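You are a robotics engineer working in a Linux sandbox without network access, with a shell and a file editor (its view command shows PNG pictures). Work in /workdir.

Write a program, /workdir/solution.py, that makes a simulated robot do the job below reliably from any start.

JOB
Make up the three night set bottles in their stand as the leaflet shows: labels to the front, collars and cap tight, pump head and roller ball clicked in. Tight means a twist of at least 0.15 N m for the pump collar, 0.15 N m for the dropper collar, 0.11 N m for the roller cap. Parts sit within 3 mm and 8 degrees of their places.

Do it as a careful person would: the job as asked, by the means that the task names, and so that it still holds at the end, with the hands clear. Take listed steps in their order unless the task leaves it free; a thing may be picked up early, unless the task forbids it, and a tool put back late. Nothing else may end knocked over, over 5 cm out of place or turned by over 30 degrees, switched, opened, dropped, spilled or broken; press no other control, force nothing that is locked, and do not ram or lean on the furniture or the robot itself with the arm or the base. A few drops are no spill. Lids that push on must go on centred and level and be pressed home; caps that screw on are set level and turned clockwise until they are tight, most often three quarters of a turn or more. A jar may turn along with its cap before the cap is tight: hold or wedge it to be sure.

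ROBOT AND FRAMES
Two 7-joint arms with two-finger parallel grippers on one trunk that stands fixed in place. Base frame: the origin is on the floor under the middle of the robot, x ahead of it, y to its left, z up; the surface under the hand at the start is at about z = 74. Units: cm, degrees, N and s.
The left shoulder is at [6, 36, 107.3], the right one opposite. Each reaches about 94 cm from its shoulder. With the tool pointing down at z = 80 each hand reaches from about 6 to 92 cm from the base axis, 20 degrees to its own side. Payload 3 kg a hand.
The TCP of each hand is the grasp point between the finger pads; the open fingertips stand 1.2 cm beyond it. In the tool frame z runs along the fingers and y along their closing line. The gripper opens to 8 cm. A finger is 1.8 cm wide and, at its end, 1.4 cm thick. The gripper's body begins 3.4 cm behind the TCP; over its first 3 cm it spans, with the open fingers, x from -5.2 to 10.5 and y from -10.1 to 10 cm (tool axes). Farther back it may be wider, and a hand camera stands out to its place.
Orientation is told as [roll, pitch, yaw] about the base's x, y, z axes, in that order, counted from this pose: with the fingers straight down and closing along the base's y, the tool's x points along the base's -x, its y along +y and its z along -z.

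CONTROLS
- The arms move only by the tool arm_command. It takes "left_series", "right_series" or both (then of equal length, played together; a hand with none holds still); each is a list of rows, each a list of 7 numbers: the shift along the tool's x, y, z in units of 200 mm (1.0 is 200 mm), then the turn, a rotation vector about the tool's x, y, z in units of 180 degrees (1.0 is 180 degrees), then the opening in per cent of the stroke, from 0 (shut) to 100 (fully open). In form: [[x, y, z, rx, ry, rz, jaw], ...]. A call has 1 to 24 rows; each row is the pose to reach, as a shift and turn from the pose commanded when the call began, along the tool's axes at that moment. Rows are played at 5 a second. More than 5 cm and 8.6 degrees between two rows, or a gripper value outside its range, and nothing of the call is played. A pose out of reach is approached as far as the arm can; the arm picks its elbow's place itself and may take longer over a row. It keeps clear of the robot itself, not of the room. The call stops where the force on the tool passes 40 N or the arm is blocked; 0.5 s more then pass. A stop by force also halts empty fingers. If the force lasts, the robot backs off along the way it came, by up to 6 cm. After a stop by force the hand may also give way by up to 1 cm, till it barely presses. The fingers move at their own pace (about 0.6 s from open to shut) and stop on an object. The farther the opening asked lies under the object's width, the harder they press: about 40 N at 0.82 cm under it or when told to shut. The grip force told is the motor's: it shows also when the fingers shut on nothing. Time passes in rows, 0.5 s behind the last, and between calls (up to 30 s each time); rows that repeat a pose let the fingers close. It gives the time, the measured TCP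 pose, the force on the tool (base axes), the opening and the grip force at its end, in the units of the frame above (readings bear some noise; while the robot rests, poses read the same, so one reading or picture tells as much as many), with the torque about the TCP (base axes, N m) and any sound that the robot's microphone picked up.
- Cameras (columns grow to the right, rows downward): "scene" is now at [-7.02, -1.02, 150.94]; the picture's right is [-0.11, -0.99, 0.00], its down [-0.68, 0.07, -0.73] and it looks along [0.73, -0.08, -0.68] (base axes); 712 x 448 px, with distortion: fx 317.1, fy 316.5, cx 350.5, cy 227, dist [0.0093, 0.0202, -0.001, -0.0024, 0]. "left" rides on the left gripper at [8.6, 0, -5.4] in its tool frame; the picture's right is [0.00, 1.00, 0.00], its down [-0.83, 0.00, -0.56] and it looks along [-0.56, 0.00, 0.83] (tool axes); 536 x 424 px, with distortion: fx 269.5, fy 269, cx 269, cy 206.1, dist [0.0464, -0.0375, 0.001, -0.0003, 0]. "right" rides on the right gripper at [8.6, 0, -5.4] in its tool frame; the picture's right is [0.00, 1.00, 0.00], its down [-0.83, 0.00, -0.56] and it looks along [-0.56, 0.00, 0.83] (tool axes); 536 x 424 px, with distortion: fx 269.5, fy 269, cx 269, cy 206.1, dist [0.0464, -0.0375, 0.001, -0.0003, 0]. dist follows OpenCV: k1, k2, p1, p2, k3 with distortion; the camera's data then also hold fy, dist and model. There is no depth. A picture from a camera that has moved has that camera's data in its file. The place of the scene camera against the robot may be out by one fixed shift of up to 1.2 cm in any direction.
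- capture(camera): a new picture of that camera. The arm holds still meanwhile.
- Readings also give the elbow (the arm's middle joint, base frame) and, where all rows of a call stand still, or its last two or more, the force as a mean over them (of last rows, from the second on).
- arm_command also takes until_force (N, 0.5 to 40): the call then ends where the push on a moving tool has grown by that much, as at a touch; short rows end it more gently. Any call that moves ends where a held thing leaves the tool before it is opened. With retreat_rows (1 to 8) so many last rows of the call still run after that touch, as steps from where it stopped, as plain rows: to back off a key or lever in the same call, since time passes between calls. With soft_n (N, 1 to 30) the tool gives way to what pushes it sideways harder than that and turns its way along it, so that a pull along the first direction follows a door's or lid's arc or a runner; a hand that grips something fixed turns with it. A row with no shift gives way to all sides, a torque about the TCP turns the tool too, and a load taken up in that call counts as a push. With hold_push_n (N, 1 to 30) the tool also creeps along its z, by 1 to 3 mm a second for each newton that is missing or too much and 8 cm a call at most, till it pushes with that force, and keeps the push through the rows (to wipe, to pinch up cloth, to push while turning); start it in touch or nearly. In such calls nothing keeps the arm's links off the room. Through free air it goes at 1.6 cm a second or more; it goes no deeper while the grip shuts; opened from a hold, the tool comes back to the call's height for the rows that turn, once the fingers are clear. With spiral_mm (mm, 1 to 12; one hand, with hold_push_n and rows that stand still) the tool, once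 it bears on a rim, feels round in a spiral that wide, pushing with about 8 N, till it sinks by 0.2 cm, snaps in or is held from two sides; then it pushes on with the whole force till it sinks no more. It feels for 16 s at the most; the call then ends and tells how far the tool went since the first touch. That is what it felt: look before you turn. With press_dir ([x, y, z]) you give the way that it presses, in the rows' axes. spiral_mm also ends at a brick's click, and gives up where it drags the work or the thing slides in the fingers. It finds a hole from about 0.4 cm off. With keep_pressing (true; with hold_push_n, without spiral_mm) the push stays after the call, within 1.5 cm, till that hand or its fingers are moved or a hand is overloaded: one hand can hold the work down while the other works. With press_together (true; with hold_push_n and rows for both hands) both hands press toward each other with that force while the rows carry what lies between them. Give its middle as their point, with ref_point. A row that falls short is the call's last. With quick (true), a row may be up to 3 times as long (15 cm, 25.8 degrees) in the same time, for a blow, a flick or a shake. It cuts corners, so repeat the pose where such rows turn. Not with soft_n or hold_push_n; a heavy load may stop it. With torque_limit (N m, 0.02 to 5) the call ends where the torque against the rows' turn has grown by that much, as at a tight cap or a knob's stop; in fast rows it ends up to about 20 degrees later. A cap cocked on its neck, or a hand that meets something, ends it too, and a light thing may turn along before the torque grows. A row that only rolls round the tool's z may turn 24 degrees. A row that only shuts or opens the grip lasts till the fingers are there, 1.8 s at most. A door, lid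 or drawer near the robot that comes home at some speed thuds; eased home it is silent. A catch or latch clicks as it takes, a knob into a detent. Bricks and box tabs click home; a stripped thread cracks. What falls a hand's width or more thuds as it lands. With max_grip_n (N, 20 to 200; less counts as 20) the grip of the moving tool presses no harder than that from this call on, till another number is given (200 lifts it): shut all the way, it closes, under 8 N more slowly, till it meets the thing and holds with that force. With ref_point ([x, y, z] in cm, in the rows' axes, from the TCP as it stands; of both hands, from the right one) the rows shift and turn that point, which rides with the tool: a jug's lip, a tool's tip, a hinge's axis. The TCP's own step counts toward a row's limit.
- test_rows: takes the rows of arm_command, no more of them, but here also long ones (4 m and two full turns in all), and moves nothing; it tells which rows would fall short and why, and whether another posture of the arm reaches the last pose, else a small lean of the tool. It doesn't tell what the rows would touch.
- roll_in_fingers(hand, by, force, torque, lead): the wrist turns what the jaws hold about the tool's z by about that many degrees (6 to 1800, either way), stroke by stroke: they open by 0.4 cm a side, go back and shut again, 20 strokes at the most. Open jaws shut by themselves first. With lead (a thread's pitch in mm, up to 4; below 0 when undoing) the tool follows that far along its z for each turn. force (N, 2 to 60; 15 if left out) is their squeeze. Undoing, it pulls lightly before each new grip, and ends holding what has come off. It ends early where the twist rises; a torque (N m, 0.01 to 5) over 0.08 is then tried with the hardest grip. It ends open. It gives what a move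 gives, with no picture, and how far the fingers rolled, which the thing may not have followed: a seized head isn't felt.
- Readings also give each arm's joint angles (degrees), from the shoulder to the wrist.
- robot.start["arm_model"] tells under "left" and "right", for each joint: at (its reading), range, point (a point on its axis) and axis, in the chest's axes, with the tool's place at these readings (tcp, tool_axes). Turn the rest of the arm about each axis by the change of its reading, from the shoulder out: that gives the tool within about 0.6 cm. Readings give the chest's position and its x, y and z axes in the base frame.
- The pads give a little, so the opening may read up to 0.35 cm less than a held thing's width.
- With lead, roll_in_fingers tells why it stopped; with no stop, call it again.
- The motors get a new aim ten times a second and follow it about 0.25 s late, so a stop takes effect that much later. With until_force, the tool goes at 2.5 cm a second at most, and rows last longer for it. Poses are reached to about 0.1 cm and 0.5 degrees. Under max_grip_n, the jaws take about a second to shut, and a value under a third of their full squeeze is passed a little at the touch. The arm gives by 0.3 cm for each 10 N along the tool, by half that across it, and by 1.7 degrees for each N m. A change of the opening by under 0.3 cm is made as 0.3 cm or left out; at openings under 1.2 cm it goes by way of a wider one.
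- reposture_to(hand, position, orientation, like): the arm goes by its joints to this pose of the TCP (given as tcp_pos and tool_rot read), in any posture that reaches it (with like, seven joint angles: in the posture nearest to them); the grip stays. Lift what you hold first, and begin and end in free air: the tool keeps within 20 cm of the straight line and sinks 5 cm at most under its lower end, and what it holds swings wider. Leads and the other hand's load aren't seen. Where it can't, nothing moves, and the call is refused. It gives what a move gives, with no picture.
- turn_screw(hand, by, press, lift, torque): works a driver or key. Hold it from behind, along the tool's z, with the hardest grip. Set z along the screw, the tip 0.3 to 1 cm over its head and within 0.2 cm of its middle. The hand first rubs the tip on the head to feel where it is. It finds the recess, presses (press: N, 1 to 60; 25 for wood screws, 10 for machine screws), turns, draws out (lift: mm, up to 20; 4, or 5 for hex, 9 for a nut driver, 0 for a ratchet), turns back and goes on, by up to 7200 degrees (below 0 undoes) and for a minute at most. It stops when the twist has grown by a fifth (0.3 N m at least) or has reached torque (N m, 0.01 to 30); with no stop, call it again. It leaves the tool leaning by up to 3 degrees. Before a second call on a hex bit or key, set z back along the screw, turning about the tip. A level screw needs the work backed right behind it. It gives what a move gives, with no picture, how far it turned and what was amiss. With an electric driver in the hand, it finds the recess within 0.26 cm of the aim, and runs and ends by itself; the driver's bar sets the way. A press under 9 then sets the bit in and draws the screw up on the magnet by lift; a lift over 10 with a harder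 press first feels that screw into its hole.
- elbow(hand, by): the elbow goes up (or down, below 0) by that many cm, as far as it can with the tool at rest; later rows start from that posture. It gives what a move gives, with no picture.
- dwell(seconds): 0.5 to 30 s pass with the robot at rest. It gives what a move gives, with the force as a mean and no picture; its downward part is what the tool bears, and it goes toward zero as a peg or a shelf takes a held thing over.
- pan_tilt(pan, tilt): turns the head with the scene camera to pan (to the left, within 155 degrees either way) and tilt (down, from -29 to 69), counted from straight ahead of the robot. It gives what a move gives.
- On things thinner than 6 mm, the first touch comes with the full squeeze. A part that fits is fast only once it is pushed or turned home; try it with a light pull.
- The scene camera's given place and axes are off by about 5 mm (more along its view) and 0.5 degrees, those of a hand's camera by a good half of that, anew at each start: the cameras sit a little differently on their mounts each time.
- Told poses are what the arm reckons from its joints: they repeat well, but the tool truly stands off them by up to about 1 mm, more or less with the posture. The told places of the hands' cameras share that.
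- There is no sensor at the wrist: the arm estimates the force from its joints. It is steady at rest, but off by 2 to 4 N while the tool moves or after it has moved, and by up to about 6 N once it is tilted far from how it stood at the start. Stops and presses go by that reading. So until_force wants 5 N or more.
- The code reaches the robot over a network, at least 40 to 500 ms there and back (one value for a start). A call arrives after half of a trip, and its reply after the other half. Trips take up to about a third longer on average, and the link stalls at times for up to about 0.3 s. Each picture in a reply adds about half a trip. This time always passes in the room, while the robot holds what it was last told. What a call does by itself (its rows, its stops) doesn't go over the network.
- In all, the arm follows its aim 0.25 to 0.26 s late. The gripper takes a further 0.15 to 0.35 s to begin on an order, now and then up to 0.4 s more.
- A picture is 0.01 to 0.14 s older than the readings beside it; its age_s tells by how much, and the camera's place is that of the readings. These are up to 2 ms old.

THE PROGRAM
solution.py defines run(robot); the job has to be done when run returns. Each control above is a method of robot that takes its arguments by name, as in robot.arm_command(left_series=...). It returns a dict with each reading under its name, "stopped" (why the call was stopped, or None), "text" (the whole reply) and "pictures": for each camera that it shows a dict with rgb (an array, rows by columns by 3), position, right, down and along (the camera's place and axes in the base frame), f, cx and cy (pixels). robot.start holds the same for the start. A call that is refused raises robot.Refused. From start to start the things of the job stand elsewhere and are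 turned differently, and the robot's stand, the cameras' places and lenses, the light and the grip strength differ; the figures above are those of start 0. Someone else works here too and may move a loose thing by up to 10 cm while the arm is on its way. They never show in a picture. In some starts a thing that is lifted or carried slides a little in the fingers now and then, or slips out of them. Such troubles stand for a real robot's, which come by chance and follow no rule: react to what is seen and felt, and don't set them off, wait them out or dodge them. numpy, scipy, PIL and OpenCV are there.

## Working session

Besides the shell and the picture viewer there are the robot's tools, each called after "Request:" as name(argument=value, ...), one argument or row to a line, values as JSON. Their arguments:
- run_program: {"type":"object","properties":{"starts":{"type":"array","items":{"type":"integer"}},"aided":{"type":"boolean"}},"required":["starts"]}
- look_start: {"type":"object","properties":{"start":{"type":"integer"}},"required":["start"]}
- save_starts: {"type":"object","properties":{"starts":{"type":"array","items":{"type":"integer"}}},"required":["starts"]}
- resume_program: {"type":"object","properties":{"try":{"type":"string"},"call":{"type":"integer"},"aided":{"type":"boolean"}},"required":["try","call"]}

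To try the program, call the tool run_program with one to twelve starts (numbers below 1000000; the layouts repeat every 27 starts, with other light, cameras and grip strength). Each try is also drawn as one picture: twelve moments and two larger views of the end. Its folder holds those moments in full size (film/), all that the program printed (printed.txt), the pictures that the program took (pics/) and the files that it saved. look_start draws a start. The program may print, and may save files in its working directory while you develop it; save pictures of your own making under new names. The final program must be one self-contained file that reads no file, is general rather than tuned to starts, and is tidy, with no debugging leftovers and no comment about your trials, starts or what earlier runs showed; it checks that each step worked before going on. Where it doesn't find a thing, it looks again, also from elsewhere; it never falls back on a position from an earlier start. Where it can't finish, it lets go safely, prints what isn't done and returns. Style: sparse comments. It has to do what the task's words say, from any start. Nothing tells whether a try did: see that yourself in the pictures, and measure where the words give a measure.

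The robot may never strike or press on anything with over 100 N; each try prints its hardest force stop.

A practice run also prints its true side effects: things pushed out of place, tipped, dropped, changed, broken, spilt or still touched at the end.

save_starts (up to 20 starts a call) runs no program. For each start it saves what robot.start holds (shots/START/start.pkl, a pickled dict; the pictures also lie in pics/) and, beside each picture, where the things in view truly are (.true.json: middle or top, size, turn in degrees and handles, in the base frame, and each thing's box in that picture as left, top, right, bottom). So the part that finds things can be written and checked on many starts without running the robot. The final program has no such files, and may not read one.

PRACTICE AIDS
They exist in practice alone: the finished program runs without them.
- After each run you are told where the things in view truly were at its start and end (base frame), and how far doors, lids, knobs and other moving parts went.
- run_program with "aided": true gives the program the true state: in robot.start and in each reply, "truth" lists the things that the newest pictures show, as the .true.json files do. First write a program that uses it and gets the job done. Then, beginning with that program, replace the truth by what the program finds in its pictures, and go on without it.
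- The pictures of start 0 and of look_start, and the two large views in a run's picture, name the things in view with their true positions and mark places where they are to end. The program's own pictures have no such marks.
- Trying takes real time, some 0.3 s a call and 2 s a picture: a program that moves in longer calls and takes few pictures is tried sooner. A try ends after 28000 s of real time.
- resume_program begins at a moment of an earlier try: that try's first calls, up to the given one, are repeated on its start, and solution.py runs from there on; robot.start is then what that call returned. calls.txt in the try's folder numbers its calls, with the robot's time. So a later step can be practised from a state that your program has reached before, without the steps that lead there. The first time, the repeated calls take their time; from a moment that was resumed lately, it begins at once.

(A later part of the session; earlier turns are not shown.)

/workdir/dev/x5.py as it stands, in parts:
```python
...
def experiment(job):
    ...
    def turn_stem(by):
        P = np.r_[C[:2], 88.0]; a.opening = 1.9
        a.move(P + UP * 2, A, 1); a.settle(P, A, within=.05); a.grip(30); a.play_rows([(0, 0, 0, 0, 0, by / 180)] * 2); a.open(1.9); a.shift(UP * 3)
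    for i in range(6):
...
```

```bash
cd /workdir; cat dev/arm.py dev/job.py
```

```text
class Trouble(Exception):
    pass


class Slipped(Trouble):
    pass


def tool_axes(yaw=0.0, pitch=0.0):
    return about_z(yaw) @ turn([0, pitch, 0]) @ TOOL_DOWN


def rotvec(matrix):
    return Rotation.from_matrix(matrix).as_rotvec(degrees=True)


class Hold:
    """How a gripped thing sits in the tool's frame."""

    def __init__(self, name, body, pos, axes):
        self.name, self.offset, self.axes = name, (body.pos - pos) @ axes, axes.T @ body.axes
        self.offset[1] *= name == "stand"

    def body(self, pos, axes):
        return Body(SHAPES[self.name], pos + axes @ self.offset, axes @ self.axes)

    def tool_pose(self, body):
        axes = body.axes @ self.axes.T
        return body.pos - axes @ self.offset, axes


class Arm:
    def __init__(self, robot, readings, side):
        self.robot, self.readings, self.side = robot, readings, side
        self.sign = 1 if side == "left" else -1
        self.opening, self.hold, self.sounds = 8.0, None, ""
        self.mount, self.level = np.zeros(6), TABLE
        self.eye_in_tool = (readings["pictures"][side]["position"] - self.pos) @ self.axes
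        model = readings["arm_model"][side]
        shoulder, elbow, wrist = np.array(model["point"])[[1, 3, 5]]
        self.shoulder = shoulder + readings["chest position"]
        self.span = np.linalg.norm(elbow - shoulder) + np.linalg.norm(wrist - elbow)
        hand, along = model["tcp"] - wrist, np.array(model["axis"][6])
        self.hand_length, self.hand_offset = abs(hand @ along), np.linalg.norm(np.cross(hand, along))

    pos = property(lambda self: np.array(self.readings[self.side + "_tcp_pos"], float))
    force = property(lambda self: np.array(self.readings[self.side + "_ft_force"], float))
    twist = property(lambda self: self.readings[self.side + "_ft_torque"][2])
    gap = property(lambda self: self.readings[self.side + "_finger_gap"])
    yaw = property(lambda self: self.wrist_yaw(self.pos, self.axes))
    load = property(lambda self: self.hold.body(self.pos, self.axes))

    @property
    def axes(self):
        return Rotation.from_euler("xyz", self.readings[self.side + "_tool_rot"], degrees=True).as_matrix() @ TOOL_DOWN

    def middle_yaw(self, pos):
        return math.degrees(math.atan2(pos[1] - self.shoulder[1], pos[0] - self.shoulder[0])) - 45 * self.sign

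    def wrist_yaw(self, pos, axes):
        """The tool's yaw, counted the way round that the wrist can get there."""
        middle = self.middle_yaw(pos)
        return middle + wrap(math.degrees(math.atan2(-axes[0, 1], axes[1, 1])) - middle)

    def wrist_room(self, pos, axes):
        return 145 - abs(self.wrist_yaw(pos, axes) - self.middle_yaw(pos))

    def reach(self, pos, axes=TOOL_DOWN):
        """How much farther the arm could stretch at this pose."""
        way = (pos - self.shoulder) @ axes - self.hand_length * UP
        return self.span - math.hypot(way[2], math.hypot(*way[:2]) - self.hand_offset)

    def drawn_in(self, pos, axes):
        return pos + unit((self.shoulder - pos) * (1, 1, 0)) * max(1.5 - self.reach(pos, axes), 0) * 1.1

    def call(self, control, **arguments):
        try:
            reply = getattr(self.robot, control)(**arguments)
        except self.robot.Refused as refusal:
            raise Trouble(f"a call was refused: {refusal}") from refusal
        self.readings.update(reply)
        self.sounds += str(reply.get("heard") or "")
        if self.hold and self.gap < 0.3:
            name, self.hold = self.hold.name, None
            raise Slipped(f"the {name} slipped out of the fingers")
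        return reply

    def play_rows(self, rows, **options):
        jaw = float(np.clip(self.opening / 0.08, 0, 100))
        return self.call("arm_command", **{self.side + "_series": [[*map(float, row), jaw] for row in rows]}, **options)

    def play(self, steps, **options):
        """Plays (shift, turn) steps given in base axes, counted from the pose last commanded."""
        axes = self.axes
        return self.play_rows([np.r_[shift @ axes / 20, spin @ axes / 180] for shift, spin in steps], **options)

    def stay(self, rows=2, **options):
        return self.play_rows(np.zeros((rows, 6)), **options)

    def roll(self, angle, step):
        """Turns about the tool's own axis; clockwise from above where the angle is positive."""
        n = math.ceil(abs(angle) / step + 0.01)
        return self.play_rows([(0, 0, 0, 0, 0, angle * (i + 1) / n / 180) for i in range(n)])

    def shift(self, shift, step=1.0, **options):
        n = int(np.clip(math.ceil(np.linalg.norm(shift) / step), 1, 24))
        return self.play([(shift * (i + 1) / n, np.zeros(3)) for i in range(n)], **options)

    def move(self, pos, axes=None, step=4.0, **options):
        axes = self.axes if axes is None else axes
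        shift, spin = pos - self.pos, rotvec(axes @ self.axes.T)
        swing = self.wrist_yaw(pos, axes) - self.yaw
        n = math.ceil(max(np.linalg.norm(shift) / step, max(np.linalg.norm(spin), abs(swing)) / 7.5) * 1.3 + 0.01)
        if n > 24:
            self.move(self.pos + shift / 2, about_z(swing / 2) @ self.axes, step, **options)
            return self.move(pos, axes, step, **options)
        t = np.arange(1, n + 1) / n
        t = t - 0.3 * np.sin(2 * np.pi * t) / (2 * np.pi)
        reply = self.play([(shift * k, spin * k) for k in t], **options)
        if reply["stopped"]:
            self.stay(3)
            raise Trouble(f"the {self.side} arm was stopped: {reply['stopped']}")

    def settle(self, pos, axes, point=np.zeros(3), within=0.03):
        """Hops till a point of the tool stands where the pose wants it; the arm ignores smaller steps."""
        goal = pos + axes @ point
        for attempt in range(8):
            miss, spin = goal - self.pos - self.axes @ point, rotvec(axes @ self.axes.T)
            if np.linalg.norm(miss) > 1.5 or np.linalg.norm(spin) > 5:
                raise Trouble(f"the {self.side} arm doesn't get to its place")
            askew = np.linalg.norm(spin) > 0.5 and attempt < 3
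            if np.linalg.norm(miss[:2]) < within + 0.004 * attempt and abs(miss[2]) < 0.12 and not askew:
                break
            spin = spin * askew
            shift = miss * (0.7 if np.linalg.norm(miss) < 0.15 else 1) - np.cross(np.radians(spin), self.axes @ point)
            self.play([(shift + 0.25 * UP, spin + UP * askew), (shift, spin)])

    def touch_down(self, z, force=6):
        """Lowers the tool to a little under z, or till it bears on something."""
        if self.pos[2] - z > 2 and self.shift(UP * (z + 1.2 - self.pos[2]), 0.3, until_force=force)["stopped"]:
            self.shift(0.2 * UP)
        for _ in range(4):
            if self.pos[2] < z - 0.25 or self.shift(UP * max(z - 0.5 - self.pos[2], -2.4), 0.1, until_force=force)["stopped"]:
                break

    def ease(self):
        """Takes back a push that is left on the tool."""
        if self.force[2] > 6:
            self.shift(UP * (self.force[2] - 3) / 18, 0.3)

    def open(self, gap):
        self.opening, self.hold = min(gap, 8.0), None
        self.stay(3)

    def grip(self, force):
        self.opening = 0.0
        self.stay(4, max_grip_n=force)

    def fingers(self, shape):
        return [Body(SHAPES[shape], self.pos + self.axes[:, 1] * k * self.gap / 2, self.axes * (1, k, 1)) for k in (1, -1)]

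    def look(self):
        picture = self.call("capture", camera=self.side)["pictures"][self.side]
        blockers = self.fingers("finger") + ([self.load] if self.hold else [])
        view = View(dict(picture, position=self.pos + self.axes @ self.eye_in_tool), self.mount, blockers)
        view.pads = self.fingers("pad")
        return view

    def pose_to_see(self, point, distance, yaw, pitch=0.0):
        axes = tool_axes(yaw, pitch)
        return self.drawn_in(point - axes @ (np.array([-0.45, 0, 0.893]) * distance + self.eye_in_tool), axes), axes


def box_distance(points, boxes):
    return np.linalg.norm(np.maximum(np.maximum(boxes[:, :1] - points, points - boxes[:, 1:]), 0), axis=2).min(0)


class Obstacles:
    def __init__(self, bodies, floor):
        self.points = np.vstack([body.world(body.shape.surface) for body in bodies] + [np.zeros(3)])
        self.floor = floor

    def room(self, pos, axes, gap, hold=None):
        """The least distance from the hand, and from what it holds, to these things; at most 3 cm."""
        points = self.points[np.linalg.norm(self.points[:, :2] - pos[:2], axis=1) < 16]
        fingers = FINGER_BOXES + (0, gap / 2, 0)
        fingers[0, 1, 2] = 1.2
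        boxes, local = np.vstack([fingers, PALM_BOXES]), (points - pos) @ axes
        local[:, 1] = np.abs(local[:, 1])
        distance = box_distance(local, boxes)
        if hold:
            body = hold.body(pos, axes)
            distance = np.minimum(distance, box_distance((points - body.pos) @ body.axes, body.shape.bounds[None]))
        lowest = pos[2] + (boxes * axes[2]).min(1).sum(1).min()
        return min(np.min(distance, initial=3.0), 10 * (lowest - self.floor))


# height of the grip over the seat and its force while turning: the fingers slip on a tight thread before it can strip
TURNING = {"pump collar": (2.0, 20), "dropper collar": (2.5, 23), "roller cap": (2.6, 24)}
CLICKING = ("pump head", "roller ball")


class Job(Bench):
    def __init__(self, robot):
        super().__init__(robot)
        self.taken_from = None

    def attempt(self, step, *arguments):
        for tries_left in reversed(range(6)):
            try:
                return step(*arguments)
            except Trouble as trouble:
                print(trouble)
                self.let_go()
                if not tries_left:
                    raise

    def let_go(self):
        """Puts a held thing back where it came from, and lifts the hands off the work."""
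        for arm in self.arms:
            try:
                arm.ease()
                if arm.hold:
                    self.lift(arm)
                    self.put_down(arm, self.taken_from)
            except Trouble as trouble:
                print(trouble)
            self.release(arm)

    def choose_arm(self, name, goal):
        pos = self.things[name].pos
        arm = max(self.arms, key=lambda arm: (self.plan_grip(arm, name, goal)[0] > -0.4, arm.reach(pos)))
        self.give_way_to(arm)
        return arm

    def close_on(self, arm, name, pos, axes):
        part, body = PARTS[name], self.things[name]
        arm.opening = part.width + 1.4
        self.travel(arm, np.r_[pos[:2], body.pos[2] + body.shape.bounds[1, 2] + 2.6], axes)
        if not self.still_there(name, [arm.look()]):
            raise Trouble(f"the {name} has moved")
        arm.move(pos + 0.3 * UP, axes, 1.0, until_force=10)
        arm.settle(pos, axes, within=0.05)
        arm.grip(part.force)
        if not -0.4 < arm.gap - part.width < 0.2:
            raise Trouble(f"the grip missed the {name}")
        arm.hold = Hold(name, body, arm.pos, arm.axes)

    def pick(self, arm, name, goal):
        ease, pos, axes = self.plan_grip(arm, name, goal)
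        if ease < -0.8:
            raise Trouble(f"the {name} is out of reach")
        self.close_on(arm, name, pos, axes)
        self.taken_from = arm.load
        self.lift(arm)

    def lift(self, arm):
        arm.move(arm.pos + UP * (1 + length_below(arm.hold.name)), step=1.5)

    def check_load(self, arm, view):
        """Notes it if the held thing has slid in the fingers, and tells whether it has."""
        body, frame = arm.load, tool_axes(arm.yaw)
        pivot = (arm.pos - body.pos) @ body.axes
        snap(body, [view], (0, 0, (-0.3, 1.8)), 0.06, [(0, angle, 0) for angle in (-6, -3, 0, 3, 6)], frame=frame, pivot=pivot)
        fit(body, [view], (0.03, 0.03, 0.2), (0.3, 3), 0.3, frame=frame, pivot=pivot)
        slid = abs(body.world(pivot)[2] - arm.pos[2]) > 0.25
        if slid:
            arm.hold = Hold(arm.hold.name, body, arm.pos, arm.axes)
        return slid

    def hover(self, arm, goal):
        """Brings the held thing over its goal; returns the view from there."""
        rise = PARTS[arm.hold.name].entry + 3
        goal = self.best_turn(arm, arm.hold, goal, rise)[1]
        self.travel(arm, *arm.hold.tool_pose(goal.moved(rise * UP)))
        view = arm.look()
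        self.check_load(arm, view)
        return view

    def lower(self, arm, goal, rest):
        """Sets the held thing down on its goal, feeling round for the way in where it catches."""
        name = arm.hold.name
        if name in ROUND:
            goal = goal.moved(spin=arm.load.yaw - goal.yaw)
        height, tip = PARTS[name].entry, -length_below(name)
        for k in range(14):
            pos, axes = arm.hold.tool_pose(goal)
            start = pos + about_z(137.5 * k) @ (0.055 * math.sqrt(k), 0, height + 0.25)
            arm.move(start + 0.25 * UP, axes, 1.0)
            arm.settle(start, axes, arm.hold.offset + arm.hold.axes @ (tip * UP))
            arm.touch_down(pos[2], 14 if name == "pump head" else 6)
            if arm.pos[2] - pos[2] > rest + 0.25:
                self.check_load(arm, arm.look())
            if name in BOTTLES and arm.load.pos[2] - goal.pos[2] > 0.25:
                arm.stay(2, hold_push_n=8, spiral_mm=3, press_dir=list(-arm.axes[2]))
                arm.ease()
                arm.touch_down(arm.hold.tool_pose(goal)[0][2])
            height = arm.load.pos[2] - goal.pos[2]
            if height < rest + 0.25:
                return
        raise Trouble(f"the {name} doesn't go in")

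    def release(self, arm):
        """Opens a little, and rises clear of what was between the fingers."""
        if arm.hold:
            name, load = arm.hold.name, arm.load
            if name == "stand":
                self.follow(name, Body(load.shape, np.r_[load.pos[:2], arm.level], about_z(load.yaw)))
            else:
                self.things[name] = load
        if arm.opening == 0:
            arm.ease()
            arm.open(arm.gap + 1.0)
            arm.shift(3 * UP)

    def put_down(self, arm, goal):
        self.hover(arm, goal)
        self.lower(arm, goal, 0.0)
        self.release(arm)

    def bring_stand_near(self):
        """Moves the empty stand if the arms can't work on it upright where it is."""
        if self.reach_round(self.stand) > 2.5 and abs(wrap(self.stand.yaw + 90)) < 30:
            return
        arm = self.choose_arm("stand", self.stand)
        self.find_stand(arm)
        goal = self.place_for_stand(self.see(arm, self.stand.pos - (10, 0, 0), 34, 0))
        if goal is None:
            raise Trouble("there is no free place for the stand")
        arm = self.choose_arm("stand", goal)
        self.inspect(arm, "serum bottle")
        goal.pos[2] = arm.level
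        self.pick(arm, "stand", goal)
        self.put_down(arm, goal)
        self.find_stand(arm)
        if apart(self.stand.pos, goal.pos) > 1.5:
            raise Trouble("the stand isn't where it was to go")

    def fit_part(self, name):
        if name not in self.things:
            self.search(name)
        arm = self.choose_arm(name, self.place_of(name))
        if name not in self.mounted:
            self.mount(arm, name)
        if name == "pump collar":
            self.start_thread(arm)
        if name in TURNING:
            self.screw(arm, name)
        elif not self.sits(arm, name, PARTS[name].rest * (name == "pump stem")):
            self.mounted.remove(name)
            raise Trouble(f"the {name} doesn't sit right")

    def mount(self, arm, name):
        if name not in HOLDERS and self.plan_grip(arm, name, self.place_of(name))[0] < 0.2:
            spot = self.free_spot(arm, name)
            self.measure(arm, name)
            self.pick(arm, name, spot)
            self.put_down(arm, spot)
        self.inspect(arm, name)
        self.measure(arm, name)
        self.pick(arm, name, self.place_of(name))
        if not self.still_there("stand", [self.hover(arm, self.place_of(name))]):
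            self.inspect(arm, name)
            self.hover(arm, self.place_of(name))
        arm.sounds = ""
        self.lower(arm, self.place_of(name), PARTS[name].rest)
        if name in CLICKING:
            self.click_in(arm, name)
        self.release(arm)
        self.mounted.append(name)

    def click_in(self, arm, name):
        for force in (22, 30, 38, 40):
            if "snap" not in arm.sounds:
                arm.shift(-2.4 * UP, 0.1, until_force=force)
                arm.ease()
        if "snap" not in arm.sounds:
            raise Trouble(f"the {name} doesn't click in")

    def sits(self, arm, name, proud=0.0):
        """Looks whether a part sits in its place, level and the right way round."""
        views, body = self.inspect(arm, name), self.things[name]
        snap(body, views, (0.2, 0.2, (-0.6, 1.5)), 0.1, others=self.assembly)
        share = fit(body, views, 0.1, 2, 0 if name in ROUND else 3, self.assembly)
        if name in BOTTLES:
            turn_label_right(name, body, views)
        place = self.place_of(name)
        return (share > 0.3 and apart(body.pos, place.pos) < 0.3 and -0.3 < body.pos[2] - place.pos[2] < proud + 0.3
                and body.tilt < 8 and (name in ROUND or abs(wrap(body.yaw - place.yaw)) < 8))

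    def bottle_rose(self, arm, lift):
        bottle, view = self.things["lotion bottle"], arm.look()
        others = [self.stand] + [self.things[name].moved(lift * UP) for name in ("pump stem", "pump collar")]
        scores = [fit(bottle.moved(rise * UP), [view], 0.1, 1, 1, others) for rise in (0, lift)]
        return scores[1] > scores[0]

    def start_thread(self, arm):
        """The stem sits too tight for the collar to reach its thread; let fall together, they sink far enough now and then."""
        for k in range(80):
            stem = self.things["pump stem"]
            pos, axes = stem.world((0, 0, 1.95)), tool_axes(self.stand.yaw + 90)
            arm.opening = 2.4
            if k == 0:
                self.travel(arm, pos + 2.5 * UP, axes)
            arm.move(pos + 0.3 * UP, axes, 1.5)
            arm.settle(pos, axes, within=0.08)
            arm.grip(40)
            if not 0.95 < arm.gap < 1.28:
                self.release(arm)
                self.level_collar(arm)
                continue
            arm.move(pos + 1.2 * UP, axes, 0.5)
            if self.bottle_rose(arm, arm.pos[2] - pos[2]):
                arm.touch_down(pos[2])
                self.release(arm)
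                return
            top = self.things["lotion bottle"].world((0, 0.08, 12.85 + DROPS[k % len(DROPS)]))
            arm.move(top + 0.3 * UP, axes, 1.0)
            arm.settle(top, axes, within=0.05)
            arm.open(2.4)
            self.after_drop(arm)
        raise Trouble("the pump collar doesn't find its thread")

    def after_drop(self, arm):
        view, collar = arm.look(), self.place_of("pump collar")
        snap(collar, [view], (0, 0, (-0.3, 1.5)), 0.06, others=self.assembly[:-1])
        fit(collar, [view], (0.05, 0.05, 0.2), 5, 0, self.assembly[:-1])
        if collar.tilt > 7 or collar.pos[2] > self.place_of("pump collar").pos[2] + 0.3:
            self.level_collar(arm)

    def level_collar(self, arm):
        pos = self.things["lotion bottle"].world((0, 0, 11.4))
        for yaw in (-45 * arm.sign, 45 * arm.sign):
            arm.opening, axes = 5.0, tool_axes(self.stand.yaw + 90 + yaw)
            self.travel(arm, pos + 4 * UP, axes)
            arm.move(pos, axes, 1.0, until_force=10)
            arm.grip(30)
            arm.touch_down(pos[2] - 0.5)
            self.release(arm)

    def sweep(self, arm, name, pos):
        """The yaws between which the hand can turn a cap without meeting the other bottles."""
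        obstacles, runs = self.obstacles(arm, at=pos), [[]]
        for yaw in arm.middle_yaw(pos) + np.arange(-135, 136, 5):
            if obstacles.room(pos, tool_axes(yaw), PARTS[name].width + 1.0) > 0.25:
                runs[-1].append(yaw)
            else:
                runs.append([])
        run = max(runs, key=len)[1:-1]
        if len(run) < 9:
            raise Trouble(f"there is no room to turn the {name}")
        yaws = sorted(run, key=abs)[:31]
        return max(yaws), min(yaws)

    def screw(self, arm, name):
        """Turns a cap stroke by stroke, bearing down so that the stand stays, till the twist stays high and the cap is down."""
        (height, force), bottle, twists = TURNING[name], bottle_of(name), []
        self.inspect(arm, name)
        for stroke in range(30):
            pos = self.things[bottle].world((0, 0, BOTTLES[bottle][5] - 1.25 + height))
            first, last = self.sweep(arm, name, pos)
            arm.opening = PARTS[name].width + 1.0
            if arm.pos[2] > pos[2] + 1:
                self.travel(arm, pos + 4.5 * UP, tool_axes(first))
                arm.move(pos + 0.3 * UP, tool_axes(first), 1.0, until_force=10)
            else:
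                arm.roll(arm.yaw - first, 20)
            arm.settle(pos, tool_axes(first), within=0.04)
            arm.grip(force)
            if not -0.4 < arm.gap - PARTS[name].width < 0.2:
                raise Trouble(f"the grip missed the {name}")
            arm.shift(-0.6 * UP, 0.3)
            tight = False
            while arm.yaw > last + 5 and not tight:
                arm.roll(min(12, arm.yaw - last), 7)
                twists.append(arm.twist)
                tight = len(twists) > 6 and np.mean(twists[-6:]) > 0.25
            arm.ease()
            arm.open(PARTS[name].width + 1.0)
            if not self.track_stand([arm.look()], (BOTTLES[bottle][0], 0, 0), 60 if tight or max(twists[-3:]) > 0.2 else 3):
                self.inspect(arm, name)
            if tight:
                self.things[name] = self.place_of(name)
                if self.sits(arm, name):
                    return
                twists = []
        raise Trouble(f"the {name} doesn't get tight")


DROPS = (3.0, 4.25, 5.5, 3.5, 4.75, 6.0, 4.0, 5.25, 3.25, 4.5, 5.75, 3.75, 5.0)


def run(robot):
    job = Job(robot)
    open_steps = list(PARTS)[1:]
    try:
        job.attempt(job.survey)
        job.attempt(job.bring_stand_near)
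        while open_steps:
            job.attempt(job.fit_part, open_steps[0])
            open_steps.pop(0)
    except Trouble:
        print("Not done:", ", ".join(open_steps))
    for arm in job.arms:
        try:
            job.park(arm)
        except Trouble as trouble:
            print(trouble)
```

```bash
cd /workdir/dev; sed -i 's/a.move(P + UP \* 2, A, 1); a.settle(P, A, within=.05); a.grip(30)/a.move(P + UP * 2, A, 1); a.move(P + UP * .3, A, 1); a.settle(P, A, within=.05); a.grip(30)/' x5.py; python3 mkres.py 052_start3 213 x5.py; cat dbg.py; cat bench.py
```

```text
['lotion bottle', 'serum bottle', 'eye gel bottle', 'pump stem'] pump collar


import pickle as _pk, time as _time, builtins as _bi
np.set_printoptions(suppress=True, linewidth=200, precision=2)
_LOG = open("log.txt", "w")
_N = [0]
_TR = {}
_JOB = [None]
NAMES={'bottle stand':'stand','dropper pipette':'pipette','left serum tray':'left tray','right serum tray':'right tray'}
def log(*a):
    _bi.print(f"[{_N[0]}]", *a, file=_LOG, flush=True)
def print(*a):
    log("!!", *a); MAX_TROUBLES[0] -= 1
    if str(a[0]).startswith("Not done"): _bi.print(*a)
def seed_truth(t):
    t = t or []
    for x in (t if isinstance(t, list) else t["things"]): _TR[NAMES.get(x["name"], x["name"])] = dict(x, n=_N[0])
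_call = Arm.call
class Abort(BaseException): pass
LIMIT = [2200]; _T0 = []; MAX_TROUBLES = [6]
def _dcall(self, control, **k):
    _N[0] += 1
    if not _T0: _T0.append(self.readings["t"])
    if self.readings["t"] - _T0[0] > LIMIT[0] or MAX_TROUBLES[0] < 0: raise Abort()
    try: r = _call(self, control, **k)
    except Trouble as e: log("  CALL FAILED", control, e); raise
    seed_truth(r.get("truth"))
    opts = {a: b for a, b in k.items() if not a.endswith("_series")}
    extra = [l for l in r["text"].split("\n") if not l.startswith(("t:", "left_", "right_", "chest", "head pan", "left joints", "right joints", "pictures"))]
    if control != "capture":
        log(f"  {r['t']:.0f}s {self.side[0]} {control[:4]}{len(k.get(self.side + '_series', []))} {opts or ''} p{self.pos} r{r[self.side + '_tool_rot']} F{r[self.side + '_ft_force']} Tz{r[self.side + '_ft_torque'][2]} g{self.gap}/{r[self.side + '_grasp_force']}", *extra)
    else:
        p = r["pictures"][k["camera"]]; j = _JOB[0]
        state = dict(things={n: (b.pos, b.axes) for n, b in j.things.items()}, mounted=list(j.mounted), hold=self.hold and (self.hold.name, self.hold.offset, self.hold.axes), level=self.level)
        _pk.dump((dict(p, rgb=cv2.imencode(".png", p["rgb"])[1]), dict({a: b for a, b in self.readings.items() if a not in ("pictures", "text", "arm_model")}, state=state), self.side, self.mount, self.eye_in_tool), open(f"v{_N[0]:04d}.pkl", "wb"))
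        log("  capture", k["camera"])
    return r
Arm.call = _dcall
def truth_body(name):
    t = _TR[name]; p = np.array(t["centre"], float); R = about_z(t["yaw"])
    p[2] -= {"stand": 1.4, "lotion bottle": 5, "serum bottle": 4, "eye gel bottle": 3.6, "pump collar": .9, "dropper collar": .9, "roller cap": 1.6, "pump head": .9, "pump stem": -2.6, "pipette": -1.4, "roller ball": .3}.get(name, p[2] - 74)
    if name == "pump head": p += R @ [0, .75, 0]
    return Body(None, p, R)
def err(name, body):
    if name not in _TR or body is None: return f"{None if body is None else body.pos}"
    t = truth_body(name)
    return f"{body.pos} e{body.pos - t.pos}" + ("" if name in ROUND else f" eyaw {wrap(body.yaw - t.yaw):.1f}") + f" tilt {body.tilt:.1f}/{_TR[name].get('tilt')}" + (" STALE" if _TR[name]["n"] < _N[0] - 3 else "")
_LAST = {}
def _note(fname):
    f = globals()[fname]
    def g(*a, **k):
        r = f(*a, **k); _LAST.setdefault(fname, []).append(round(float(r), 2)); return r
    globals()[fname] = g
for _f in ("fit", "likeness", "calibrate_on_stand", "calibrate_on_pads"): _note(_f)
def _hook(cls, m, after=None):
    f = getattr(cls, m, None)
    if f is None: return
    def g(self, *a, **k):
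        names = [x for x in a if isinstance(x, str)]; saved = dict(_LAST); _LAST.clear()
        if after is None: log("==", m, *names)
        try: r = f(self, *a, **k)
        except Trouble:
            if after: log("-- FAILED", m, *names, {a: b[-4:] for a, b in _LAST.items()})
            raise
        if after: log("--", m, *names, after(self, r, *a), *[f"{a[:4]}{b[-4:]}" for a, b in _LAST.items()])
        _LAST.clear(); _LAST.update(saved)
        return r
    setattr(cls, m, g)
for _m in ("survey", "bring_stand_near", "fit_part", "search", "let_go", "screw", "start_thread", "level_collar", "click_in", "put_down", "stand_up"): _hook(Job, _m)
_hook(Job, "calibrate", lambda j, r, a: f"{a.side} {a.mount} {err('stand', j.stand)}")
_hook(Job, "find_things", lambda j, r, a, c, v: "".join(f"\n     {n} {j.scores.get(n, 0):.2f} {err(n, b)}" for n, b in j.things.items() if apart(b.pos, c) < 20 and 'holder' not in n))
_hook(Job, "measure", lambda j, r, a, n: err(n, j.things[n]))
_hook(Job, "still_there", lambda j, r, n, v: r)
_hook(Job, "find_stand", lambda j, r, a: err("stand", j.stand))
_hook(Job, "track_stand", lambda j, r, *a: f"{r} {err('stand', j.stand)}")
_hook(Job, "inspect", lambda j, r, a, n: " | ".join(f"{m[:7]} {err(m, j.things[m])}" for m in j.mounted if bottle_of(m) == bottle_of(n)))
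_hook(Job, "check_load", lambda j, r, a, v: f"{a.hold.name} {r} {err(a.hold.name, a.load)}")
_hook(Job, "lower", lambda j, r, a, g, rest: f"{a.hold.name} left {a.load.pos[2] - g.pos[2]:.2f} {a.load.pos - g.pos}")
_hook(Job, "sits", lambda j, r, a, n, *x: f"{r} miss {j.things[n].pos - j.place_of(n).pos} {err(n, j.things[n])}")
_hook(Job, "bottle_rose", lambda j, r, a, l: f"{r} true {_TR.get('lotion bottle', {}).get('foot_top_z')}")
_hook(Job, "after_drop", lambda j, r, a: f"h {a.pos[2] - j.things['lotion bottle'].pos[2] - 12.85:.2f} true {_TR.get('pump collar', {}).get('centre')} t{_TR.get('pump collar', {}).get('tilt')}")
_hook(Job, "pick", lambda j, r, a, n, g: f"{a.side} yaw {a.yaw:.0f} pitch {math.degrees(math.asin(a.axes[2, 0])):.0f} gap {a.gap}")
_init = Job.__init__
def _dinit(self, robot):
    _init(self, robot); _JOB[0] = self; seed_truth(robot.start.get("truth"))
Job.__init__ = _dinit
_run = run
def run(robot):
    try: _run(robot)
    except Abort: log("ABORTED"); _bi.print("ABORTED")
    except Exception as e:
        import traceback; log(traceback.format_exc()); _bi.print("CRASH", repr(e)[:200])
    log("END", *[f"\n  {n} {t['centre']} y{t['yaw']} t{t.get('tilt')}" for n, t in _TR.items()])


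FOUND = 0.27
TRAYS = ("left tray", "right tray")
SEARCH_ORDER = (*BOTTLES, *CAPS, *HOLDERS, "pump head")


def bottle_of(name):
    return name if name in BOTTLES else bottle_of(PARTS[name].base)


def length_below(name):
    return PARTS[name].entry if name in HOLDERS else 0.0


def grips_on(name):
    """The ways to hold a thing from above: from each side that suits the fingers, upright or leaning."""
    sides = (90, 180, 270, 0) if name in BOTTLES else (90,) if name in ROUND else (90, 270)
    for pitch in (0, -12, 12, -24, 24):
        for side in sides:
            for at in STAND_WALLS if name == "stand" else (0,):
                point = np.array([at, 0, PARTS[name].grip + 0.016 * abs(pitch)])
                yield Hold(name, Body(SHAPES[name], np.zeros(3), np.eye(3)), point, tool_axes(side, pitch))


class Bench:
    """Knows what stands where on the table, and takes the hands round it."""

    def __init__(self, robot):
        readings = dict(robot.start)
        self.arms = [Arm(robot, readings, side) for side in ("left", "right")]
        self.things, self.scores, self.last_seen, self.mounted = {}, {}, {}, []

    @property
    def stand(self):
        return self.things["stand"]

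    @property
    def assembly(self):
        return [self.things[name] for name in ("stand", *self.mounted)]

    def tray_under(self, pos):
        for name in TRAYS:
            if (np.abs((pos - self.things[name].pos) @ self.things[name].axes)[:2] < TRAY_HALF).all():
                return name
        return None

    def place_of(self, name):
        part = PARTS[name]
        at = BOTTLES[name][0] if name in BOTTLES else 0
        return Body(SHAPES[name], self.things[part.base].world((at, 0, part.seat)), self.stand.axes)

    def follow(self, name, body):
        """Notes a new pose of the stand or a tray; what it carries goes along."""
        old = self.things[name]
        riders = self.mounted if name == "stand" else [other for other, thing in self.things.items()
                                                       if other.endswith("holder") and self.tray_under(thing.pos) == name]
        motion = body.axes @ old.axes.T
        for thing in map(self.things.get, riders):
            thing.pos, thing.axes = body.pos + motion @ (thing.pos - old.pos), motion @ thing.axes
        self.things[name] = body

    def obstacles(self, arm, but=None, at=None):
        """All things but the one named, the one held and those that stand in line with the point at."""
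        skipped = (but, arm.hold and arm.hold.name)
        return Obstacles([body for name, body in self.things.items() if name not in skipped
                          and (at is None or name in ("stand", *TRAYS) or apart(body.pos, at) > 1.5)], arm.level + TRAY_FLOOR)

    def travel(self, arm, pos, axes):
        """Up, across as low as is clear of things, and down."""
        obstacles, start, start_axes = self.obstacles(arm), arm.pos, arm.axes
        swing = arm.wrist_yaw(pos, axes) - arm.yaw
        lean = rotvec(about_z(-swing) @ axes @ start_axes.T)
        steps = np.linspace(0, 1, 2 + int(apart(pos, start) + abs(swing) / 5))
        for height in np.arange(min(start[2], pos[2]), 108):
            first, last = (np.r_[p[:2], max(p[2], height)] for p in (start, pos))
            if all(obstacles.room(first + (last - first) * t, about_z(swing * t) @ turn(lean * t) @ start_axes,
                                  max(arm.gap, arm.opening), arm.hold) > (2.0 if arm.hold else 1.2) for t in steps):
                break
        if height > start[2]:
            arm.move(arm.drawn_in(first, start_axes), step=3)
        if height > pos[2]:
            arm.move(arm.drawn_in(last, axes), axes)
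        arm.move(pos, axes, 3)

    def park(self, arm):
        home = np.array([46, 46 * arm.sign, 102])
        if np.linalg.norm(arm.pos - home) > 2:
            self.travel(arm, home, tool_axes())

    def give_way_to(self, arm):
        self.park(self.arms[arm.side == "left"])

    def see(self, arm, point, distance, yaw, pitch=0.0):
        obstacles = self.obstacles(arm)
        for farther in range(0, 20, 2):
            pos, axes = arm.pose_to_see(point, distance + farther, yaw, pitch)
            if obstacles.room(pos, axes, max(arm.gap, arm.opening), arm.hold) > 2:
                break
        self.travel(arm, pos, axes)
        return arm.look()

    def best_turn(self, arm, hold, body, rise):
        """How much room and reach the hand has with the body held so, and the body at the turn where that is most."""
        obstacles = self.obstacles(arm, hold.name, body.pos)

        def ease(turned):
            pos, axes = hold.tool_pose(turned)
            reach = min(arm.reach(pos, axes), arm.reach(pos + rise * UP, axes))
            room = obstacles.room(pos, axes, PARTS[hold.name].width + 1.4)
            return (min(2.5 * room, reach / 2, arm.wrist_room(pos, axes) / 20, 1.0)
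                    - max(1.5 - room, 0) / 8 - abs(arm.wrist_yaw(pos, axes)) / 1000)

        turns = [body.moved(spin=spin) for spin in (range(0, 360, 15) if hold.name in ROUND else [0])]
        return max(((ease(turned), turned) for turned in turns), key=lambda option: option[0])

    def plan_grip(self, arm, name, goal):
        """The grip that suits both the thing's place and its goal: its ease, and the tool's pose."""
        options = []
        for hold in grips_on(name):
            ease, body = self.best_turn(arm, hold, self.things[name], 1 + length_below(name))
            ease = min(ease, self.best_turn(arm, hold, goal, PARTS[name].entry + 3)[0])
            pos, axes = hold.tool_pose(body)
            options.append((ease - 2 * abs(axes[2, 0]), pos, axes))
        return max(options, key=lambda option: option[0])

    def survey(self):
        for arm in self.arms:
            self.park(arm)
        self.find_in_scene()
        for arm, tray in zip(self.arms[::-1], TRAYS[::-1]):
            self.give_way_to(arm)
            centre = self.things[tray].pos
            views = self.views_round(arm, centre)
            calibrate_on_pads(arm, views[0])
            self.calibrate(arm)
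            for view in views:
                view.mount(arm.mount)
            self.find_things(arm, centre, views)

    def find_in_scene(self):
        arm, middle, yaws = self.arms[0], np.array([70, 0, TABLE]), range(0, 180, 10)
        for pan in (None, 0, 20, -20):
            if pan is not None:
                arm.call("pan_tilt", pan=pan, tilt=47)
            view = View(arm.call("capture", camera="scene")["pictures"]["scene"], np.zeros(6))
            trays = likely_places(SHAPES["tray"], [view], middle, 55, 1.5, yaws, 2)
            bodies = sorted(trays, key=lambda tray: -tray.pos[1]) + likely_places(SHAPES["stand"], [view], middle, 45, 1.0, yaws, 1)
            if len(bodies) == 3 and all(view.paint_score(body, np.zeros((1, 3))) > 0.35 for body in bodies):
                self.things.update(zip((*TRAYS, "stand"), bodies))
                return
        raise Trouble("the stand and the trays aren't in sight")

    def find_stand(self, arm):
        for distance, aside in ((26, 0), (36, 0), (36, 12), (36, -12)):
            view = self.see(arm, self.stand.pos + (0, aside, STAND_TOP), distance, 0)
            body, score = locate("stand", [view], self.stand.pos, 18, lambda _: arm.level)
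            if score > FOUND:
                self.follow("stand", body)
                return view
        raise Trouble("the stand isn't in sight")

    def calibrate(self, arm):
        first = arm.mount
        for _ in range(3):
            views, top = [self.find_stand(arm)], self.stand.world((0, 0, STAND_TOP))
            views += [self.see(arm, top, 20, yaw * arm.sign, pitch) for yaw, pitch in ((-75, 0), (40, -15))]
            if calibrate_on_stand(arm, views, self.stand) > 0.55:
                arm.level = self.stand.pos[2]
                return
            arm.mount = first
        raise Trouble(f"the {arm.side} camera can't be calibrated")

    def views_round(self, arm, centre):
        return [self.see(arm, centre + (0, aside * arm.sign, 1), distance, yaw * arm.sign)
                for aside, distance, yaw in ((-5, 34, 0), (0, 28, 50), (0, 28, -50))]

    def find_things(self, arm, centre, views):
        """Finds anew the trays and the loose parts that these views show."""
        for name in TRAYS:
            old = self.things[name]
            if apart(old.pos, centre) < 17:
                body, score = locate("tray", views, old.pos, 13, lambda _: arm.level)
                if score > FOUND:
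                    self.follow(name, body.moved(spin=180 * (abs(wrap(body.yaw - old.yaw)) > 90)))
        loose = [name for name in SEARCH_ORDER if name not in self.mounted]
        for name in loose:
            if name in self.things and apart(self.things[name].pos, centre) < 14:
                self.lose(name)
        for name in loose:
            taken = [body.pos for other, body in self.things.items() if other in SEARCH_ORDER and other != name]
            body, score = locate(name, views, centre, 20, lambda pos: arm.level + TRAY_FLOOR * bool(self.tray_under(pos)), taken)
            if score > (self.scores[name] if name in self.things else FOUND):
                self.things[name], self.scores[name] = body, score
                self.things.update({name + " holder": holder for holder in holder_of(name, body)})

    def lose(self, name):
        self.last_seen[name] = self.things.pop(name).pos
        if name in self.mounted:
            self.mounted.remove(name)

    def search(self, name):
        """Looks for a part where it was last, then all over the working place."""
        spots = [self.things[other].pos + (ahead, 0, 0) for ahead in (0, -12) for other in (*TRAYS, "stand")]
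        if name in self.last_seen:
            spots.sort(key=lambda spot: apart(spot, self.last_seen[name]))
            spots.insert(0, np.r_[self.last_seen[name][:2], TABLE])
        for spot in spots:
            arm = max(self.arms, key=lambda arm: arm.reach(spot))
            self.give_way_to(arm)
            self.find_things(arm, spot, self.views_round(arm, spot))
            if name in self.things:
                return
        raise Trouble(f"the {name} can't be found")

    def still_there(self, name, views):
        """Whether the views show the thing about where it was; its pose is left as it is."""
        body = self.things[name]
        others = self.assembly if name == "stand" else holder_of(name, body)
        return fit(body.moved(), views, 0.1, 0, 1, [other for other in others if other is not body]) > 0.35

    def measure(self, arm, name):
        """Measures a loose thing from close by; one that isn't there is marked as lost."""
        body = self.things[name]
        point = body.world((0, 0, PARTS[name].grip))
        views = [self.see(arm, point, 16, yaw * arm.sign) for yaw in (-45, 15)]
        refine(name, body, views)
        if likeness(body, views, holder_of(name, body)) < FOUND:
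            self.lose(name)
            raise Trouble(f"the {name} is no longer where it was")

    def track_stand(self, views, pivot=(0, 0, 0), span=3):
        stand, riders = self.stand.moved(), self.assembly[1:]
        snap(stand, views, (0.4, 0.4, 0), 0.1, spins(span, 1.5), riders, pivot=pivot)
        if fit(stand, views, (0.3, 0.3, 0.05), 0, 2, riders) < 0.4:
            return False
        self.follow("stand", stand)
        return True

    def inspect(self, arm, name):
        """Measures the stand at a part's place, and the bottle there with what is on it."""
        bottle = bottle_of(name)
        at, *_, height, _ = BOTTLES[bottle]
        for _ in range(3):
            point = self.stand.world((at, 0, height if bottle in self.mounted else STAND_TOP))
            views = [self.see(arm, point, 16, self.stand.yaw + 90 + 4 * at + aside * arm.sign) for aside in (-32, 32)]
            if self.track_stand(views):
                for other in self.mounted:
                    if bottle_of(other) == bottle:
                        fit(self.things[other], views, 0.08, 1, 1, self.assembly, reaches=(4, 3, 2, 2, 1.5))
                return views
            self.find_stand(arm)
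        raise Trouble("the stand can't be measured")

    def place_for_stand(self, view):
        """The nearest pose on bare table where the stand faces the robot and both arms reach its pockets."""
        trays = [self.things[name] for name in TRAYS]
        outline = np.vstack([tray.world(tray.shape.points) for tray in trays])
        yaw = self.stand.yaw if abs(wrap(self.stand.yaw + 90)) < 30 else -90
        footprint, wood = grid((STAND_HALF[0] + 2, STAND_HALF[1] + 2.3, 0), 1), cv2.blur(view.paint("wood"), (7, 7))

        def free(body):
            if box_distance((outline - body.pos) @ body.axes, body.shape.bounds[None]).min() < 1.2:
                return False
            points = body.world(footprint)
            pixels = view.project(points)
            covered = np.any([thing.hides(points, view.eye, 0.8) for thing in (self.stand, *trays, *view.blockers)], 0)
            return np.mean(covered | view.inside(pixels) & (view.sample(wood, pixels[:, None])[:, 0] > 0.3)) > 0.97

        bodies = [Body(self.stand.shape, self.stand.pos + shift, about_z(yaw)) for shift in grid(((-18, 2), 12, 0), 1)]
        bodies.sort(key=lambda body: apart(body.pos, self.stand.pos) / 10 - min(self.reach_round(body), 4))
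        return next(filter(free, bodies), None)

    def free_spot(self, arm, name):
        """An upright pose on a tray, in easy reach and away from the other things."""
        others = [body.pos for other, body in self.things.items() if other not in (name, *TRAYS)]
        spots = np.vstack([self.things[tray].world(grid((10, 4.5, 0), 1.5)) for tray in TRAYS])
        spot = max(spots, key=lambda pos: min(*(apart(pos, other) for other in others), arm.reach(pos + 6 * UP) + 2, 9)
                   - apart(pos, self.things[name].pos) / 20)
        return Body(SHAPES[name], np.r_[spot[:2], arm.level + TRAY_FLOOR], self.stand.axes)

    def reach_round(self, stand):
        left, right = self.arms
        return min(arm.reach(stand.world((BOTTLES[name][0], 0, 10))) for arm, name in
                   ((left, "lotion bottle"), (left, "eye gel bottle"), (right, "serum bottle")))
```

Request:
resume_program(
  try="052_start3",
  call=213,
  aided=true,
)

```text
start 3: the program ran to its end; ended at 817 s after 365 calls; force stops 7, the hardest at 51 N; side effects: none; picture: runs/064_start3/film.png
truly, at the start (base frame, cm): bottle stand middle [72.9, 4.2, 75.4], turned -94.0 degrees; lotion bottle middle [76.0, 34.5, 79.4], turned -76.0 degrees; serum bottle middle [77.2, -14.7, 78.4], turned -104.0 degrees; eye gel bottle middle [76.0, 24.0, 78.0], turned -102.0 degrees; pump stem middle [76.5, 41.0, 79.8], turned -90.0 degrees; dropper pipette middle [79.5, -31.5, 79.2], turned -84.0 degrees; pump collar middle [69.0, 37.0, 75.3], turned -90.0 degrees; pump head middle [69.2, 27.8, 75.3], turned -20.0 degrees; dropper collar middle [70.6, -18.9, 75.3], turned -84.0 degrees; roller ball middle [72.6, -32.3, 75.7], turned -84.0 degrees; roller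 cap middle [75.2, -24.5, 76.0], turned -84.0 degrees; left serum tray middle [73.0, 31.5, 78.2], turned -90.0 degrees; right serum tray middle [75.0, -22.5, 77.3], turned -84.0 degrees
truly, at the end (base frame, cm): bottle stand middle [72.7, 4.3, 75.4], turned -95.0 degrees; lotion bottle middle [73.3, 10.6, 79.8], turned -5.0 degrees; serum bottle middle [72.8, 4.2, 78.8], turned -96.0 degrees; eye gel bottle middle [72.2, -1.7, 78.4], turned -94.0 degrees; pump stem middle [73.3, 10.7, 83.1], turned -78.0 degrees; dropper pipette middle [79.5, -31.5, 79.2], turned -84.0 degrees; pump collar middle [73.4, 10.6, 85.4], turned -141.0 degrees; pump head middle [69.2, 27.8, 75.3], turned -20.0 degrees; roller cap middle [75.2, -24.5, 76.0], turned -84.0 degrees; left serum tray middle [73.0, 31.5, 78.2], turned -90.0 degrees; night set leaflet middle [105.0, 15.0, 87.3], turned -88.0 degrees; right serum tray middle [75.0, -22.5, 77.3], turned -84.0 degrees
```

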